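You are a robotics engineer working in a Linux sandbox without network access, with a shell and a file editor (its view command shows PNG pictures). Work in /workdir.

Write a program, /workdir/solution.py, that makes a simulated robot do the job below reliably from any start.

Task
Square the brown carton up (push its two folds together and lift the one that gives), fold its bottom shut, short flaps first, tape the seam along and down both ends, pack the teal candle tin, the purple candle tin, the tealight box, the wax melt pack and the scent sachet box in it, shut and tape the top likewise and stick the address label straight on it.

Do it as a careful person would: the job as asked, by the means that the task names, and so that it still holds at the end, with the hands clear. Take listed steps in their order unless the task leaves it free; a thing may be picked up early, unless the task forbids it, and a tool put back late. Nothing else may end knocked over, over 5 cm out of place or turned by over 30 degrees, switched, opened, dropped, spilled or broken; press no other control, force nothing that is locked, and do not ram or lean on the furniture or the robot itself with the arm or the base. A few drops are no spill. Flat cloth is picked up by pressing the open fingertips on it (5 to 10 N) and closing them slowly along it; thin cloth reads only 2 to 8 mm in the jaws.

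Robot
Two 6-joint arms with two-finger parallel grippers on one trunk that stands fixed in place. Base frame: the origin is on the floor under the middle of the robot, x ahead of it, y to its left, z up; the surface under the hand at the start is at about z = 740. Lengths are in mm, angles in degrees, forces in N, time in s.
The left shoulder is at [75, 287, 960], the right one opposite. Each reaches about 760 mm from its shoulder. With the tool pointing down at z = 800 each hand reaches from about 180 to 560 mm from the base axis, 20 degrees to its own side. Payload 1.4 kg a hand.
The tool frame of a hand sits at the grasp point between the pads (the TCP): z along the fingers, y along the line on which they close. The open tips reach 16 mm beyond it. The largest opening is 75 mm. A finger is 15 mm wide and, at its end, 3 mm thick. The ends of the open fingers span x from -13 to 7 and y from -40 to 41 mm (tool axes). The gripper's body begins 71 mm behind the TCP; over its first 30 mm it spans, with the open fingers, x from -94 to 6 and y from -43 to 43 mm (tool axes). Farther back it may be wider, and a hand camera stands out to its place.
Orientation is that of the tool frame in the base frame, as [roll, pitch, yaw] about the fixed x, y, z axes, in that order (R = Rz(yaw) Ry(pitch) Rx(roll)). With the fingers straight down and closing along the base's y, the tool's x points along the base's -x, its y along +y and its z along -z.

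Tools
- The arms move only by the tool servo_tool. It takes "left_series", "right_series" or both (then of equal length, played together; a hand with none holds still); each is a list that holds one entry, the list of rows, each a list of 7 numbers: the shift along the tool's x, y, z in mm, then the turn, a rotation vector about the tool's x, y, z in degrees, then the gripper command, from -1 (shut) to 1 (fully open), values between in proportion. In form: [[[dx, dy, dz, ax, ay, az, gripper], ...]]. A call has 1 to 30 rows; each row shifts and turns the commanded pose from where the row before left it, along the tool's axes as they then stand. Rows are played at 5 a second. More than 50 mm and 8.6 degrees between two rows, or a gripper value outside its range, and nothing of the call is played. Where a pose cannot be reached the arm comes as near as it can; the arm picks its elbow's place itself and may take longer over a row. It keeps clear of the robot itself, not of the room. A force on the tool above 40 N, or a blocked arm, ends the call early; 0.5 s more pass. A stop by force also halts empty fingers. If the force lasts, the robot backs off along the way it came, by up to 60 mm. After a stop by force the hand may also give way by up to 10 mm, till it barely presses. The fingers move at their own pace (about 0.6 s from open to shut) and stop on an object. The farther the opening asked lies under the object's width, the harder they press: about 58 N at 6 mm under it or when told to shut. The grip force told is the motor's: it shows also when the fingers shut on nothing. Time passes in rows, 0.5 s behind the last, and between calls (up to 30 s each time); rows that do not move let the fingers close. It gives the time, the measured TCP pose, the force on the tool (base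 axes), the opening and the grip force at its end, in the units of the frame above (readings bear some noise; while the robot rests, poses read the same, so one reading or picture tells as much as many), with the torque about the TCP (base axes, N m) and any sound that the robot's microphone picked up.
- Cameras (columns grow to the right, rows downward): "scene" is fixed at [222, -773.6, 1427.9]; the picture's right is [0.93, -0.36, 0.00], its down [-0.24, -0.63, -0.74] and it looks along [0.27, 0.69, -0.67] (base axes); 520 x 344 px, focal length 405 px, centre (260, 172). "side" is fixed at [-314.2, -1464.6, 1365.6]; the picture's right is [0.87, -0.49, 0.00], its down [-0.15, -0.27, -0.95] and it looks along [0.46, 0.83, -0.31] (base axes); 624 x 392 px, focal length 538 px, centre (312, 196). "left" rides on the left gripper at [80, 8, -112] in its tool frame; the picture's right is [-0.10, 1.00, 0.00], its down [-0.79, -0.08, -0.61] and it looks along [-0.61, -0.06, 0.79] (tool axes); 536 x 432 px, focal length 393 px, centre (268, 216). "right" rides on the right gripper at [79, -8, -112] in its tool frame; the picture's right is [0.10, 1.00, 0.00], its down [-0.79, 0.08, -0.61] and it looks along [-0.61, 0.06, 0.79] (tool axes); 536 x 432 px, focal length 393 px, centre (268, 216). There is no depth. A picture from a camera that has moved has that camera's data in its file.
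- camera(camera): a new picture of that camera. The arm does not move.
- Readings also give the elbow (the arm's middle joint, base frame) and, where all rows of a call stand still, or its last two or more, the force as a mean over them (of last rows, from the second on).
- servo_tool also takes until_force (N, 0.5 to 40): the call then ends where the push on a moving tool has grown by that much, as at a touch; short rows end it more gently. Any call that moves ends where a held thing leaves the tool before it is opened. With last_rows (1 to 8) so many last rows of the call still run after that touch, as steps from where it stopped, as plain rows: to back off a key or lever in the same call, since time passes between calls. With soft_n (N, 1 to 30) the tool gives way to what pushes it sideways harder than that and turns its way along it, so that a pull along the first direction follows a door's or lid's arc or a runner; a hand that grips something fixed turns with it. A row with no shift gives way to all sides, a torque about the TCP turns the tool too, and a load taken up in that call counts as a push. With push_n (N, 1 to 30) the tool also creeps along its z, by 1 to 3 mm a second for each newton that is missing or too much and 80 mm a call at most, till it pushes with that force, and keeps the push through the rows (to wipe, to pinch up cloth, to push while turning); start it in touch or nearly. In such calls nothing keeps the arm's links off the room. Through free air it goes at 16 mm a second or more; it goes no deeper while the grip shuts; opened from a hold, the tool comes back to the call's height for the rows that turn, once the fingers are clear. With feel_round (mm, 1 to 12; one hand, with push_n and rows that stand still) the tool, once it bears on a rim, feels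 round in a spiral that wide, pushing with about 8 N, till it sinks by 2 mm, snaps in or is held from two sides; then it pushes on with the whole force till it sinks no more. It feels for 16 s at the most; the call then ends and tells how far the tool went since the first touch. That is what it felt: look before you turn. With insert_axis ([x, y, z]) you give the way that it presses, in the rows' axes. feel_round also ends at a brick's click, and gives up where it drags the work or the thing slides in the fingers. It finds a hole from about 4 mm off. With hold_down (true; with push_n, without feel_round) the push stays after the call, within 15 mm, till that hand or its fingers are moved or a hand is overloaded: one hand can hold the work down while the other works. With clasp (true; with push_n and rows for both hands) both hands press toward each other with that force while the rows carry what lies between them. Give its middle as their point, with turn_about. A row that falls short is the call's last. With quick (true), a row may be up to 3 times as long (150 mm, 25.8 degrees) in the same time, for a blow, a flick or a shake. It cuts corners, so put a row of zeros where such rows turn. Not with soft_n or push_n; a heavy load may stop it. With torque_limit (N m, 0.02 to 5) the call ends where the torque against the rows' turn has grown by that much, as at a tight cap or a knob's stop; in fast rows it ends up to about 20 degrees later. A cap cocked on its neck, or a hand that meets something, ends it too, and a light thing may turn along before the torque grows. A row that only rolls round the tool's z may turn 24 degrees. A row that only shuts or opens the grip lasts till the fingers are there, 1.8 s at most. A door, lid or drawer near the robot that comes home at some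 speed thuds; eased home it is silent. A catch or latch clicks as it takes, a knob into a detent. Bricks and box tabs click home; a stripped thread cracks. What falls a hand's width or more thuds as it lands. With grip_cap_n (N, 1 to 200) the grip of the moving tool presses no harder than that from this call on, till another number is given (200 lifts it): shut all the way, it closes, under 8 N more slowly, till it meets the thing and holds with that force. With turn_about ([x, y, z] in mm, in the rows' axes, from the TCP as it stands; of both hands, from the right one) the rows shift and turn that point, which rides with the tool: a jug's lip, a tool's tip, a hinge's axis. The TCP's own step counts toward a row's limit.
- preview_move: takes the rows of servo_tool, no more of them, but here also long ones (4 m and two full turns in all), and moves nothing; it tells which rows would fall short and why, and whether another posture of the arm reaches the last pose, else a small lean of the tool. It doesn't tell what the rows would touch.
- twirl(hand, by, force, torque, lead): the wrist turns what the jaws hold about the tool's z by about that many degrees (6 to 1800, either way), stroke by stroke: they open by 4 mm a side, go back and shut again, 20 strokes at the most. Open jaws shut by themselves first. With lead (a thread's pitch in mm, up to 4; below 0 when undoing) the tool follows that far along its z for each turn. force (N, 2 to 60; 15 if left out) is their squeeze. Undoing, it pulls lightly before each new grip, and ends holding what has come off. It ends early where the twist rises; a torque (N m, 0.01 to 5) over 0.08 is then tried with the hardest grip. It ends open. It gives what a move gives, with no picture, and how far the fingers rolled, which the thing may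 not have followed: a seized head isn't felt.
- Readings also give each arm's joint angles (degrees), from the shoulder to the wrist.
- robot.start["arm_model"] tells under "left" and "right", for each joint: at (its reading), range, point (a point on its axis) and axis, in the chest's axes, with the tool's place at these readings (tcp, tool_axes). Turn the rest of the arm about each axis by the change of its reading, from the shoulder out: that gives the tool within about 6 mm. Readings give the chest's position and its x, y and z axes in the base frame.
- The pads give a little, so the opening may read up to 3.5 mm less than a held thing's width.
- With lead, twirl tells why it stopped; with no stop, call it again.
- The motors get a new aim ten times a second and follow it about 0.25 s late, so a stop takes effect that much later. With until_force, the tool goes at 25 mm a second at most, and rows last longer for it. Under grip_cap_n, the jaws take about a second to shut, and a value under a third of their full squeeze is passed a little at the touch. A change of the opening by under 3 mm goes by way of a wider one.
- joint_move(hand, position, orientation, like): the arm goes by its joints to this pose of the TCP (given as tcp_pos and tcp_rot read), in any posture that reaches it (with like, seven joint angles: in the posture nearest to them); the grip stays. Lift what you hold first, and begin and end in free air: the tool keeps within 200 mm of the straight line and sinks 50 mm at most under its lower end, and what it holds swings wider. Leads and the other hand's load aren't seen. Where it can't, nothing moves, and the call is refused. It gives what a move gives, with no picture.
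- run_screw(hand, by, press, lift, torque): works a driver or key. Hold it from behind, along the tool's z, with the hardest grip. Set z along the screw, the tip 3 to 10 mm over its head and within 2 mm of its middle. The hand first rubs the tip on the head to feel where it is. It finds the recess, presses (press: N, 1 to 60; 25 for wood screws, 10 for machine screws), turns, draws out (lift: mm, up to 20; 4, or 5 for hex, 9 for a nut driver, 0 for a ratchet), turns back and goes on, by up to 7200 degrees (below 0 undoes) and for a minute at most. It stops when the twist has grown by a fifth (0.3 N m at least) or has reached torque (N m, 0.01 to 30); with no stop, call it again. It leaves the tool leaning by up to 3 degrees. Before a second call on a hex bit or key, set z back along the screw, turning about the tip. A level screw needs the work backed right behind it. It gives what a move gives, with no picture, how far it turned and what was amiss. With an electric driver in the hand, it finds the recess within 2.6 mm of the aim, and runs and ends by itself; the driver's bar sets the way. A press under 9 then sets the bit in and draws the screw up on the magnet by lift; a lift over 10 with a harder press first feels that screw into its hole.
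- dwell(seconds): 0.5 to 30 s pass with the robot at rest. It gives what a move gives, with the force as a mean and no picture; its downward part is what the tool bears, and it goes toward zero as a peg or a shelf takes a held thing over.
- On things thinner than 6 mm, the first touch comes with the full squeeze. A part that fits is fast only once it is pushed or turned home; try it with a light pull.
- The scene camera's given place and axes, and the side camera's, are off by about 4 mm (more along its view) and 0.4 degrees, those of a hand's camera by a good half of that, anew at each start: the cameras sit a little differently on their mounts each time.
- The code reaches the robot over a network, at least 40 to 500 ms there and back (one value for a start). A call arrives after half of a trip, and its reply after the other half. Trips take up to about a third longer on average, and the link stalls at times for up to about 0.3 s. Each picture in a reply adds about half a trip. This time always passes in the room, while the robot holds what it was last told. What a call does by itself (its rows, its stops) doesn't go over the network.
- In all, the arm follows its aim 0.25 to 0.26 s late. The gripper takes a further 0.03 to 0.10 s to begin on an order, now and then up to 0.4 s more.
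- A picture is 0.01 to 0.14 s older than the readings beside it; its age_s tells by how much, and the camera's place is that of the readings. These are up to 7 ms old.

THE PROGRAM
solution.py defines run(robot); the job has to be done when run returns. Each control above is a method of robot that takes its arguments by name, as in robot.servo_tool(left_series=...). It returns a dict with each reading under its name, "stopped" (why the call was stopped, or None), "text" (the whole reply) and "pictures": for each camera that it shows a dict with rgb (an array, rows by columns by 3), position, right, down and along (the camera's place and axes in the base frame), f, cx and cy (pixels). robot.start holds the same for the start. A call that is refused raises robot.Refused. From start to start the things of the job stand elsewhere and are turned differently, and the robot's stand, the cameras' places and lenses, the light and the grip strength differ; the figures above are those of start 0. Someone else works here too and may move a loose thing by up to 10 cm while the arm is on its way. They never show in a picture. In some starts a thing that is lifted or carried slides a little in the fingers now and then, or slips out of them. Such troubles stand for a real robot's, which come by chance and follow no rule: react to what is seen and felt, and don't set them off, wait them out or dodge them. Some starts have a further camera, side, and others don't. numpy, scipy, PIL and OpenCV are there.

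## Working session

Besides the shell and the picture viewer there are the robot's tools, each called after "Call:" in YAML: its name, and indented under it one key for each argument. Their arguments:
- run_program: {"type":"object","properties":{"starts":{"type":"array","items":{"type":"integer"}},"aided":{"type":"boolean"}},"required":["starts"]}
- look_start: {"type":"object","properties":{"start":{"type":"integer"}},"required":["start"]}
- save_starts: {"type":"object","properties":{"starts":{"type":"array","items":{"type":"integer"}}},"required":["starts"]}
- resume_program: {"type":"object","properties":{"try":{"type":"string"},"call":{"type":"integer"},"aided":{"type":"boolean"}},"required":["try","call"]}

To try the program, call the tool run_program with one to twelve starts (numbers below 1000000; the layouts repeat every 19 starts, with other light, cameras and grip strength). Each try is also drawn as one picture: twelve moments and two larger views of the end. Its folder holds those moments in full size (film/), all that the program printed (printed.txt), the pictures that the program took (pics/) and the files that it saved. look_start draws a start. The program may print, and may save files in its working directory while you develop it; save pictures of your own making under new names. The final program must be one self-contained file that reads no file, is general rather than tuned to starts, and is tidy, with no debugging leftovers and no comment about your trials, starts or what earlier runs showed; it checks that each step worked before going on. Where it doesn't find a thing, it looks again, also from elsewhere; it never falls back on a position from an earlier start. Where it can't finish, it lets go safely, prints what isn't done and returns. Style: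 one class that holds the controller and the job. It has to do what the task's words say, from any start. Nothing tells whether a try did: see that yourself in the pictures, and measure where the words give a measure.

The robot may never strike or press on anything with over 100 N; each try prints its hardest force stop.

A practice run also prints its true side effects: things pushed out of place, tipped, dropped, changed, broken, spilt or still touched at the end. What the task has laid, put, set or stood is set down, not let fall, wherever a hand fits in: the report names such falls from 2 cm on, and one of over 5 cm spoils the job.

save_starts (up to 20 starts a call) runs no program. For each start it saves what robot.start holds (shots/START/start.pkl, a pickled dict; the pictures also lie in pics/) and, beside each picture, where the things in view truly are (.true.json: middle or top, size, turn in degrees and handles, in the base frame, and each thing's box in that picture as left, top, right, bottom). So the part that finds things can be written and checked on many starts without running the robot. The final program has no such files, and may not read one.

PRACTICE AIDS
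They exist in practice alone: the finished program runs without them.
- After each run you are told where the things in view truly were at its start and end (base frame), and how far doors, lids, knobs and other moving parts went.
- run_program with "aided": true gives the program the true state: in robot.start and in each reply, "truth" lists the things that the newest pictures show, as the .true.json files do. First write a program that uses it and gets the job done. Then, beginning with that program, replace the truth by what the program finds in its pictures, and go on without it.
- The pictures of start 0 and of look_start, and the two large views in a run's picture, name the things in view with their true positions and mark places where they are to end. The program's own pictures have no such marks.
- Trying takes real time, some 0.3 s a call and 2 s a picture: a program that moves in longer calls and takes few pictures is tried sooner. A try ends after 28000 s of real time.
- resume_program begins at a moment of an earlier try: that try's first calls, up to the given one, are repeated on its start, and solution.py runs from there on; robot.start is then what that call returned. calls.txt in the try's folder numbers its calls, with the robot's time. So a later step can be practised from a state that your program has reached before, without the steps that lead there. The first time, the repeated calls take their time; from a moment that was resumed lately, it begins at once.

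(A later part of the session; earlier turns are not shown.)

```bash
cd /workdir; ls; ls runs src tools; cat src/a_head.py
```

```text
__pycache__
dev.py
kin.py
pics
runs
shots
solution.py
src
start0
tools
view
runs:
002_start0
003_start0
004_start0
005_start0
006_start0
007_start0
008_start9
009_start9
010_start28
010_start47
010_start66
010_start9
011_start9
012_start9
013_start9
014_start9
015_start9
016_start9
017_start9
018_start9
019_start9
020_start9
021_start9
022_start9

src:
__pycache__
a_head.py

tools:
crop.py
fitk.py
flipik.py
gunik.py
gunik2.py
hull.py
hull2.py
kin0.py
last.sh
mont.py
pics.py
plans.py
rect.py
tab.py
"""Squares a flat carton, shuts and tapes its bottom, packs it, shuts and tapes its top and labels it.

Lengths are in mm, angles in degrees and forces in N, in the robot's base frame.
A pose is a pair (position, rotation matrix).
"""
import cv2
import numpy as np
from scipy import ndimage
from scipy.optimize import least_squares, minimize
from scipy.spatial.transform import Rotation

HANDS = ('left', 'right')
SIDE = {'left': 1, 'right': -1}
TABLE = 740.0
UP = np.array([0.0, 0.0, 1.0])

# The arms
JOINT_LOW = np.array([-148, -88, 14, -88, 2, -118.0])
JOINT_HIGH = np.array([173, 118, 175, 88, 178, 118.0])
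STIFFNESS = np.array([340, 370, 350, 17, 13, 10.0])      # N m / rad
FLANGE = np.array([[0, 0, 1.0], [0, 1, 0], [-1, 0, 0]])
DOWN = np.diag([-1.0, 1, -1])
TIP = 16.0                                               # fingertips beyond the TCP
OPEN = 75.0

# Balls that fill a hand, in tool axes: x, y, z, radius. A finger's y counts from its pad.
FINGER = np.array([[-3, 1, 11, 5], [-5, 2, 0, 6], [-6, 3, -14, 7], [-21, 2, -14, 6],
                   [-6, 6, -30, 9], [-27, 5, -30, 9], [-45, 4, -37, 6], [-7, 12, -53, 13],
                   [-33, 12, -53, 13], [-60, 11, -55, 11], [-85, 10, -60, 10.0]])
PALM = np.array([[x, y, -80, 12] for x in (-83, -57, -31, -6) for y in (-33, 0, 33)]
                + [[-44, 0, z, 30] for z in (-110, -140, -170)]
                + [[x, 0, -123, 7] for x in (10, 35, 60)] + [[92, 0, -120, 19.0]])
TIP_BALLS = 8                                            # the first balls of a hull: the fingers' ends

# The carton: half its length and width between the creases, a wall's height and a flap's length
HALF_LONG, HALF_WIDE, WALL, FLAP, CARD = 106.8, 76.7, 101.0, 76.0, 3.0

# The tape gun, in its own axes (x from handle to nose, z off its side plate)
ROLLER = np.array([141.5, -50.5, 0.0])
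ROLLER_RADIUS = 12.0
GUN_WEIGHT = 3.5
GUN_BALLS = np.array([[37, 10, 0, 58], [100, -22, 0, 36], [138, -45, 12, 19], [138, -45, -12, 19]]
                     + [[x, -17, 0, 19.0] for x in (-45, -75, -105, -137)])


class Failed(Exception):
    """A step could not be done."""


def turn(axis, angle):
    """Rotation matrices about the x (0), y (1) or z (2) axis."""
    angle = np.radians(np.asarray(angle, float))
    i, j = (axis + 1) % 3, (axis + 2) % 3
    matrix = np.zeros(angle.shape + (3, 3))
    matrix[..., axis, axis] = 1
    matrix[..., i, i] = matrix[..., j, j] = np.cos(angle)
    matrix[..., j, i] = np.sin(angle)
    matrix[..., i, j] = -np.sin(angle)
    return matrix


def rx(angle):
    return turn(0, angle)


def ry(angle):
    return turn(1, angle)


def rz(angle):
    return turn(2, angle)


def vec(*values):
    return np.array(values, float)


def sin(angle):
    return np.sin(np.radians(angle))


def cos(angle):
    return np.cos(np.radians(angle))


def wrap(angle, period=360.0):
    return (angle + period / 2) % period - period / 2


def heading(vector):
    return np.degrees(np.arctan2(vector[..., 1], vector[..., 0]))


def tool(yaw, pitch=0.0, roll=0.0):
    """The tool pointing down; pitch leans the fingers toward the heading yaw, roll to its left."""
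    return rz(yaw) @ ry(-np.asarray(pitch, float)) @ rx(roll) @ DOWN


def tools(yaws, pitches, rolls):
    """Every combination of these angles, as tool rotations."""
    return tool(*(grid.ravel() for grid in np.meshgrid(yaws, pitches, rolls)))


def at_tip(point, rot):
    """The pose that has its fingertips at this point."""
    return point - TIP * rot[..., 2], rot


def blend(start, end, share):
    step = Rotation.from_matrix(start[1].T @ end[1]).as_rotvec()
    return start[0] + (end[0] - start[0]) * share, start[1] @ Rotation.from_rotvec(step * share).as_matrix()


def apart(first, second):
    """The distance and the angle between two poses."""
    return (np.linalg.norm(first[0] - second[0]),
            np.degrees(Rotation.from_matrix(first[1].T @ second[1]).magnitude()))


def forward(hand, joints):
    """The tool's pose, and the places of shoulder, elbow, the two wrist joints and the wrist's motor."""
    joints = np.asarray(joints, float)
    side = SIDE[hand]
    rot = rz(-side * joints[..., 0])
    shoulder = vec(60, 300 * side, 960) + rot @ vec(20, 0, 0)
    rot = rot @ ry(joints[..., 1])
    elbow = shoulder + rot @ vec(0, 0, 264)
    rot = rot @ ry(joints[..., 2] - 90)
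    wrist = elbow + rot @ vec(245, 0, 60)
    rot = rot @ ry(joints[..., 3])
    knuckle = wrist + rot @ vec(74, 0, 0)
    motor = knuckle + rot @ vec(0, 0, 60)
    rot = rot @ rz(side * (joints[..., 4] - 90)) @ rx(-side * joints[..., 5])
    return (knuckle + rot @ vec(166.3, 0, -44), rot @ FLANGE), (shoulder, elbow, wrist, knuckle, motor)


def inverse(hand, pose):
    """The joint angles of a pose or of many; nan where the arm is too short."""
    pos, rot = pose
    side = SIDE[hand]
    knuckle = pos - 166.3 * rot[..., 2] - 44 * rot[..., 0] - vec(60, 300 * side, 960)
    swing = heading(knuckle)
    rest = rz(-swing) @ rot @ FLANGE.T
    yaw = np.degrees(np.arcsin(np.clip(rest[..., 1, 0], -1, 1)))
    pitch = wrap(np.degrees(np.arctan2(-rest[..., 2, 0], rest[..., 0, 0])) - 90) + 90
    rest = np.swapaxes(ry(pitch) @ rz(yaw), -1, -2) @ rest
    roll = np.degrees(np.arctan2(rest[..., 2, 1], rest[..., 1, 1]))
    out = np.hypot(knuckle[..., 0], knuckle[..., 1]) - 20 - 74 * cos(pitch)
    rise = knuckle[..., 2] + 74 * sin(pitch)
    forearm = np.hypot(245, 60)
    with np.errstate(invalid='ignore'):
        bend = np.arccos((out ** 2 + rise ** 2 - 264 ** 2 - forearm ** 2) / (2 * 264 * forearm))
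    lift = np.degrees(np.arctan2(out, rise) - np.arctan2(forearm * np.sin(bend), 264 + forearm * np.cos(bend)))
    elbow = np.degrees(bend + np.arctan2(60, 245))
    return np.stack([-side * swing, lift, elbow, pitch - lift - elbow + 90, 90 + side * yaw, -side * roll], -1)


def slack(joints):
    """How far the nearest joint is from its end."""
    return np.nan_to_num(np.minimum(joints - JOINT_LOW, JOINT_HIGH - joints).min(-1), nan=-99.0)


def loaded(hand, pose, *loads):
    """The aim at which the soft arm rests at this pose while it exerts the (point, force) loads."""
    joints = inverse(hand, pose)
    if slack(joints) < -20:
        return pose
    (pos, rot), _ = forward(hand, joints + np.degrees(1e-4) * np.eye(6))
    torque = sum((pos + rot @ (pose[1].T @ (point - pose[0])) - point) @ force / 0.1 for point, force in loads)
    return forward(hand, np.clip(joints + np.degrees(torque / STIFFNESS), JOINT_LOW + 1, JOINT_HIGH - 1))[0]


def pushing(hand, pose, force):
    """The aim for pushing with the fingertips."""
    return loaded(hand, pose, (pose[0] + TIP * pose[1][:, 2], force))


def hull(hand, joints, width=0.0, held=None):
    """Centres and radii of the balls that fill an arm, its hand and what that holds."""
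    (pos, rot), (shoulder, elbow, wrist, knuckle, motor) = forward(hand, joints)
    finger = FINGER + vec(0, width / 2, 0, 0)
    fingers = np.stack([finger, finger * vec(1, -1, 1, 1)], 1).reshape(-1, 4)
    balls = np.vstack([fingers, PALM] + ([] if held is None else [held]))
    centres = pos[..., None, :] + balls[:, :3] @ np.swapaxes(rot, -1, -2)
    links = [motor, (knuckle + wrist) / 2] + [wrist + (elbow - wrist) * k / 5 for k in range(6)]
    links += [(elbow + shoulder) / 2]
    return (np.concatenate([centres, np.stack(links, -2)], -2),
            np.concatenate([balls[:, 3], [34, 36] + [38] * 7]))


def block(centre, rot, half):
    """A box that the hands keep clear of."""
    return np.asarray(centre, float), rot, np.asarray(half, float)


def clearance(centres, radii, blocks):
    """The least distance between balls and boxes."""
    least = np.full(centres.shape[:-2], 999.0)
    for centre, rot, half in blocks:
        beyond = np.abs((centres - centre) @ rot) - half
        distance = np.sqrt((np.maximum(beyond, 0) ** 2).sum(-1)) + np.minimum(beyond.max(-1), 0)
        least = np.minimum(least, (distance - radii).min(-1))
    return least


def spacing(first, second):
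    """The least distance between two hulls."""
    (a, ra), (b, rb) = first, second
    square = (a ** 2).sum(-1)[..., None] + (b ** 2).sum(-1)[..., None, :] - 2 * a @ np.swapaxes(b, -1, -2)
    return (np.sqrt(np.maximum(square, 0)) - ra[:, None] - rb).min((-1, -2))
```

```bash
cd /workdir; cat dev.py; cat solution.py; cat kin.py | head -120
```

```text
import numpy as np, pickle, cv2
from scipy.spatial.transform import Rotation as Rot
from kin import *
np.set_printoptions(precision=1,suppress=True,linewidth=170)
import builtins
def print(*a,**k):
    with open('log.txt','a') as f: builtins.print(*a,**k,file=f)
def f0(v): return '('+' '.join(f'{x:.0f}' for x in v)+')'
def f1(v): return '('+' '.join(f'{x:.1f}' for x in v)+')'
def pose(r,h):
    return np.array(r[h+'_tcp_pos'],float), Rot.from_euler('xyz', r[h+'_tcp_rot'], degrees=True).as_matrix()
def ang(R0,R1): return np.degrees(Rot.from_matrix(R0.T@R1).magnitude())
def ypr(R):
    a=Rot.from_matrix(R@DOWN).as_euler('ZYX',degrees=True); return np.array([a[0],-a[1],a[2]])
def dense(p0,R0,p1,R1,step=35,a=7):
    rv=Rot.from_matrix(R0.T@R1).as_rotvec()
    n=int(max(1,np.ceil(np.linalg.norm(p1-p0)/step),np.ceil(np.degrees(np.linalg.norm(rv))/a)))
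    return [(p0+(p1-p0)*(i+1)/n,R0@Rot.from_rotvec(rv*(i+1)/n).as_matrix()) for i in range(n)]
def torows(p0,R0,poses,g):
    rows=[]
    for p,R in poses:
        rows.append([*map(float,R0.T@(p-p0)),*map(float,Rot.from_matrix(R0.T@R).as_rotvec(degrees=True)),float(g)]); p0,R0=p,R
    return rows
class Dev:
    def __init__(s,robot):
        s.robot=robot; s.r=robot.start; s.g={h:(1 if s.r[h+'_grip_width']>70 else -1) for h in('left','right')}; s.n=0; s.showgun=False; s.cmd={}
    def st(s,h,tag=''):
        r=s.r; p,R=pose(r,h)
        ex=[(k,v) for k,v in r.items() if not k.startswith(('left_','right_','chest','truth','pictures','text','time_s','stopped','arm_model')) and 'joints allow' not in k]
        print(f"{s.n} {h[0]} {tag} p{f1(p)} {f0(ypr(R))} F{f0(r.get(h+'_mean force',r[h+'_wrist_force']))} w{r[h+'_grip_width']:.1f}",r['stopped'] or '',ex or '')
    def rows(s,h,rows,**kw):
        s.n+=1; s.r=s.robot.servo_tool(**{h+'_series':[rows]},**kw); return s.r
    def go(s,h,p,R,g=None,step=35,**kw):
        if g is not None: s.g[h]=g
        p0,R0=pose(s.r,h); P=dense(p0,R0,np.array(p,float),R,step)
        m=min(margin(h,*x) for x in P)
        if m<0: print('  !! margin',m)
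        rows=torows(p0,R0,P,s.g[h])
        for i in range(0,len(rows),30): s.rows(h,rows[i:i+30],**kw)
        s.st(h,f'go {np.array(p,float)}')
    def jm(s,h,p,R):
        s.n+=1; s.cmd[h]=(np.array(p,float),R); s.r=s.robot.joint_move(hand=h,position=[float(x) for x in p],orientation=[float(x) for x in Rot.from_matrix(R).as_euler('xyz',degrees=True)]); s.st(h,f'jm {np.array(p,float)}')
    def cam(s,c):
        s.n+=1; s.c=s.robot.camera(camera=c); s.truth=s.c.get('truth'); return s.c['pictures'][c]
    def tr(s,r=None,keys=('wall','flap')):
        T=(r or s.r).get('truth') or []
        o=[]
        for t in T:
            n=t['name']
            if n=='brown carton': o.append(f"C{f0(t['centre'])}y{t['yaw']:.0f}t{t['tilt']}")
            elif n=='red tape gun': o.append(f"G{f0(t['centre'])}y{t['yaw']:.0f}t{t['tilt']}h{f0(t['handles'][0])}") if s.showgun else None
            elif 'moves' in t: o.append(''.join(w[0] for w in n.split()[2:]).replace('bbf','kbf').replace('btf','ktf')+f"={t['now']:.0f}")
        print('     ',' '.join(sorted(o)))
    def path(s,h,poses,g=None,**kw):
        if g is not None: s.g[h]=g
        p0,R0=pose(s.r,h) if s.cmd.get(h) is None else s.cmd[h]
        P=[];a,b=p0,R0
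        step=kw.pop('step',35)
        for p,R in poses:
            P+=dense(a,b,np.array(p,float),R,step); a,b=np.array(p,float),R
        m=min(margin(h,*x) for x in P)
        if m<0: print('  !! margin',m)
        rows=torows(p0,R0,P,s.g[h])
        for i in range(0,len(rows),30):
            s.rows(h,rows[i:i+30],**kw)
            if s.r['stopped']: break
        s.cmd[h]=(a,b)
        if s.r['stopped'] or any('out of reach' in k for k in s.r): s.cmd[h]=None
        s.st(h,f0(a))
        with open('raw.pkl','ab') as f: pickle.dump((h,s.cmd[h],{k:v for k,v in s.r.items() if k!='pictures'}),f)
    def mv(s,h,p,R,g=None,**kw): s.path(h,[(p,R)],g,**kw)
    def thing(s,n,r=None):
        for t in (r or s.r).get('truth') or []:
            if t['name'].endswith(n): return t
    def both(s,tl,tr,n=None,**kw):
        out={}; cur={h:(s.cmd.get(h) or pose(s.r,h)) for h in('left','right')}; T={'left':tl,'right':tr}
        n=n or max(len(dense(*cur[h],*T[h],kw.get('step',35))) for h in T); kw.pop('step',0)
        for h in T:
            (p0,R0),(p1,R1)=cur[h],T[h]; rv=Rot.from_matrix(R0.T@R1).as_rotvec()
            P=[(p0+(p1-p0)*(i+1)/n,R0@Rot.from_rotvec(rv*(i+1)/n).as_matrix()) for i in range(n)]
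            m=min(margin(h,*x) for x in P)
            if m<0: print('  !! margin',h,m)
            out[h+'_series']=[torows(p0,R0,P,s.g[h])]; s.cmd[h]=T[h]
        s.n+=1; s.r=s.robot.servo_tool(**out,**kw)
        if s.r['stopped']: s.cmd={}
        for k,v in s.r.items():
            if 'out of reach' in k: print('  !!',k[:5],v); s.cmd[k.split()[0]]=None
        s.st('left',f0(tl[0])); s.st('right',f0(tr[0]))
K=np.array([340,370,350,17,13,10.])
def tip(p,R): return np.array(p,float)-16*R[:,2]
def loaded(h,p,R,F,at=(0,0,16)):
    q=ik(h,p,R); J=jac(h,q,at)
    return fk(h,q+np.degrees(J[:3].T@np.array(F,float)/K))
import os
def variant(): return int(os.getcwd().split('start')[-1].split('_')[0])//19
ROLLER=np.array([141.5,-50.5,0])
def gunR(a,lam):
    s,c=np.sin(np.radians(lam)),np.cos(np.radians(lam))
    return rz(a)@np.array([[s,c,0],[0,0,-1],[-c,s,0]])
def guntool(pr,a,lam,beta,gx):
    G=gunR(a,lam); return np.array(pr,float)+G@(np.array([gx,-17,0])-ROLLER), G@E(180,beta)
def lookat(h,eye,at):
    "tool pose whose camera stands at eye and looks at a point"
    s=1 if h=='left' else -1
    d=np.array(at,float)-eye; d/=np.linalg.norm(d)
    R=E(np.degrees(np.arctan2(d[1],d[0])),np.degrees(np.arccos(-d[2]))-25)
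    return np.array(eye,float)-R@[80,8*s,-112],R
def wrench(h,p,R,loads):
    "pose to command so that the tool rests at (p,R) while it exerts the forces [(point,force)] (base frame)"
    q=ik(h,p,R); t=np.zeros(6)
    for at,F in loads: t+=jac(h,q,R.T@(np.array(at,float)-p))[:3].T@np.array(F,float)
    return fk(h,q+np.degrees(t/K))
def gunpose(pr,a,lam,beta,gx,F=(0,0,0),w=3.5):
    p,R=guntool(pr,a,lam,beta,gx); G=gunR(a,lam)
    return wrench('right',p,R,[(np.array(pr,float)+G@(np.array([15,-5,0])-ROLLER),(0,0,w)),(pr,F)])
def truegun(g,Rguess):
    "roller centre and frame from centre, handle and the guessed frame"
    c=np.array(g['centre']); h=np.array(g['handles'][0]); v=(h-c)/np.linalg.norm(h-c)
    u=Rguess@np.array([-94,-17,0.]); u/=np.linalg.norm(u); ax=np.cross(u,v)
    G=Rot.from_rotvec(ax/max(np.linalg.norm(ax),1e-9)*np.arcsin(np.linalg.norm(ax))).as_matrix()@Rguess
    return c+G@ROLLER,G
def rel(T):
    o=[]
    for t in T or []:
        n=t['name']
        if n=='brown carton inside': o.append(f"in{f0(t['top'])}y{t['yaw']:.0f}")
    return ' '.join(o)
import sys; sys.path.insert(0,'/workdir'); sys.path.insert(0,'/workdir/src')
from a_head import *
import dev,pickle
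def run(robot):
    d=dev.Dev(robot); rng=np.random.default_rng(0); out=[]
    d.mv('left',[300,400,950],tool(0,10)); d.mv('right',[330,-300,900],tool(0,10))
    def probe(h,goal,tag):
        q0=inverse(h,d.cmd[h]); q1=inverse(h,goal)
        Q=[q0+(q1-q0)*t for t in np.linspace(0,1,31)[1:]]
        rows=dev.torows(*d.cmd[h],[forward(h,q)[0] for q in Q],d.g[h])
        r=robot.preview_move(**{h+'_series':[rows]}); out.append((tag,h,np.array(Q),r['text'],d.cmd['left']))
    n=0
    while n<50:
        g=(vec(rng.uniform(140,260),rng.uniform(-450,0),rng.uniform(760,960)),tool(rng.uniform(-60,60),rng.uniform(-10,45),rng.uniform(-40,40)))
        if slack(inverse('right',g))>3: probe('right',g,'base'); n+=1
    d.mv('left',[400,-20,920],tool(-20,25,-15),g=-1); d.mv('right',[400,-330,920],tool(0,10),g=-1)
    n=0
    while n<50:
        g=(vec(rng.uniform(330,460),rng.uniform(-90,0),rng.uniform(880,1000)),tool(rng.uniform(-60,90),rng.uniform(0,60),rng.uniform(-40,40)))
        if slack(inverse('right',g))>3: probe('right',g,'arm'); n+=1
    pickle.dump(out,open('probe.pkl','wb'))
import numpy as np
from scipy.spatial.transform import Rotation as Rot
LO=np.array([-148,-88,2,-88,2,-118.]); HI=np.array([173,118,175,88,178,118.])
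R0=np.array([[0,0,1.],[0,1,0],[-1,0,0]])
def rx(a): c,s=np.cos(np.radians(a)),np.sin(np.radians(a)); return np.array([[1,0,0],[0,c,-s],[0,s,c]])
def ry(a): c,s=np.cos(np.radians(a)),np.sin(np.radians(a)); return np.array([[c,0,s],[0,1,0],[-s,0,c]])
def rz(a): c,s=np.cos(np.radians(a)),np.sin(np.radians(a)); return np.array([[c,-s,0],[s,c,0],[0,0,1]])
DOWN=np.diag([-1.,1,-1])
def fk(h,q,all=False):
    s=1 if h=='right' else -1
    p=np.array([60,-300*s,960.]); R=rz(s*q[0]); P=[p]
    p=p+R@[20,0,0]; R=R@ry(q[1]); P.append(p)
    p=p+R@[0,0,264]; R=R@ry(q[2]-90); P.append(p)
    p=p+R@[245,0,60]; R=R@ry(q[3]); P.append(p)
    p=p+R@[74,0,0]; R=R@rz(-s*(q[4]-90))@rx(s*q[5]); P.append(p)
    P.append(p+R@[95,0,0])
    p=p+R@[166.3,0,-44]; P.append(p)
    return (p,R@R0,P) if all else (p,R@R0)
def ik(h,p,R):
    s=1 if h=='right' else -1
    w=np.array(p,float)-166.3*R[:,2]-44*R[:,0]-[60,-300*s,960]
    a=np.degrees(np.arctan2(w[1],w[0])); M=rz(-a)@R@R0.T
    z=M[:,0]; yaw=np.degrees(np.arcsin(np.clip(z[1],-1,1))); pit=np.degrees(np.arctan2(-z[2],z[0]))
    if pit<-90: pit+=360
    N=(ry(pit)@rz(yaw)).T@M; roll=np.degrees(np.arctan2(N[2,1],N[1,1]))
    x=np.hypot(w[0],w[1])-20-74*np.cos(np.radians(pit)); y=w[2]+74*np.sin(np.radians(pit))
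    L2=np.hypot(245,60); d=np.hypot(x,y); c=(d*d-264**2-L2**2)/(2*264*L2)
    if abs(c)>1: return None
    b=np.arccos(c); q2=np.degrees(np.arctan2(x,y)-np.arctan2(L2*np.sin(b),264+L2*np.cos(b)))
    q3=np.degrees(b)+np.degrees(np.arctan2(60,245))
    return np.array([s*a,q2,q3,pit-q2-q3+90,90-s*yaw,s*roll])
def jac(h,q,tip=(0,0,0)):
    p,R=fk(h,q); p=p+R@np.array(tip,float); J=np.zeros((6,6))
    for i in range(6):
        qq=np.array(q,float); qq[i]+=1e-3; p1,R1=fk(h,qq); p1=p1+R1@np.array(tip,float)
        J[:3,i]=(p1-p)/np.radians(1e-3)/1000; J[3:,i]=Rot.from_matrix(R1@R.T).as_rotvec()/np.radians(1e-3)
    return J
def margin(h,p,R):
    q=ik(h,p,R)
    if q is None: return -99
    return min((q-LO).min(),(HI-q).min(),q[2]-14)
def E(yaw,pitch=0,roll=0):
    "pitch>0: fingers lean away from the robot"
    return rz(yaw)@ry(-pitch)@rx(roll)@DOWN
if __name__=='__main__':
    import pickle
    np.set_printoptions(precision=2,suppress=True,linewidth=150)
    for s in [0,5,11]:
        st=pickle.load(open(f'shots/{s}/start.pkl','rb'))
        for h in ['left','right']:
            q=np.delete(st[h+'_joint angles'],2); p,R=fk(h,q)
            print(q,p-st[h+'_tcp_pos'],Rot.from_matrix(R).as_euler('xyz',degrees=True),st[h+'_tcp_rot'],ik(h,p,R))
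    for pit in [-20,0,20,40,60,90]:
        print('pitch',pit)
        for z in [745,800,850,900,950,1000,1050,1100]:
            xs=[x for x in range(60,900,10) if margin('right',[x,-300,z],E(0,pit))>1]
            print('  z',z,(xs[0],xs[-1],len(xs)==(xs[-1]-xs[0])//10+1) if xs else None,end='')
        print()
```

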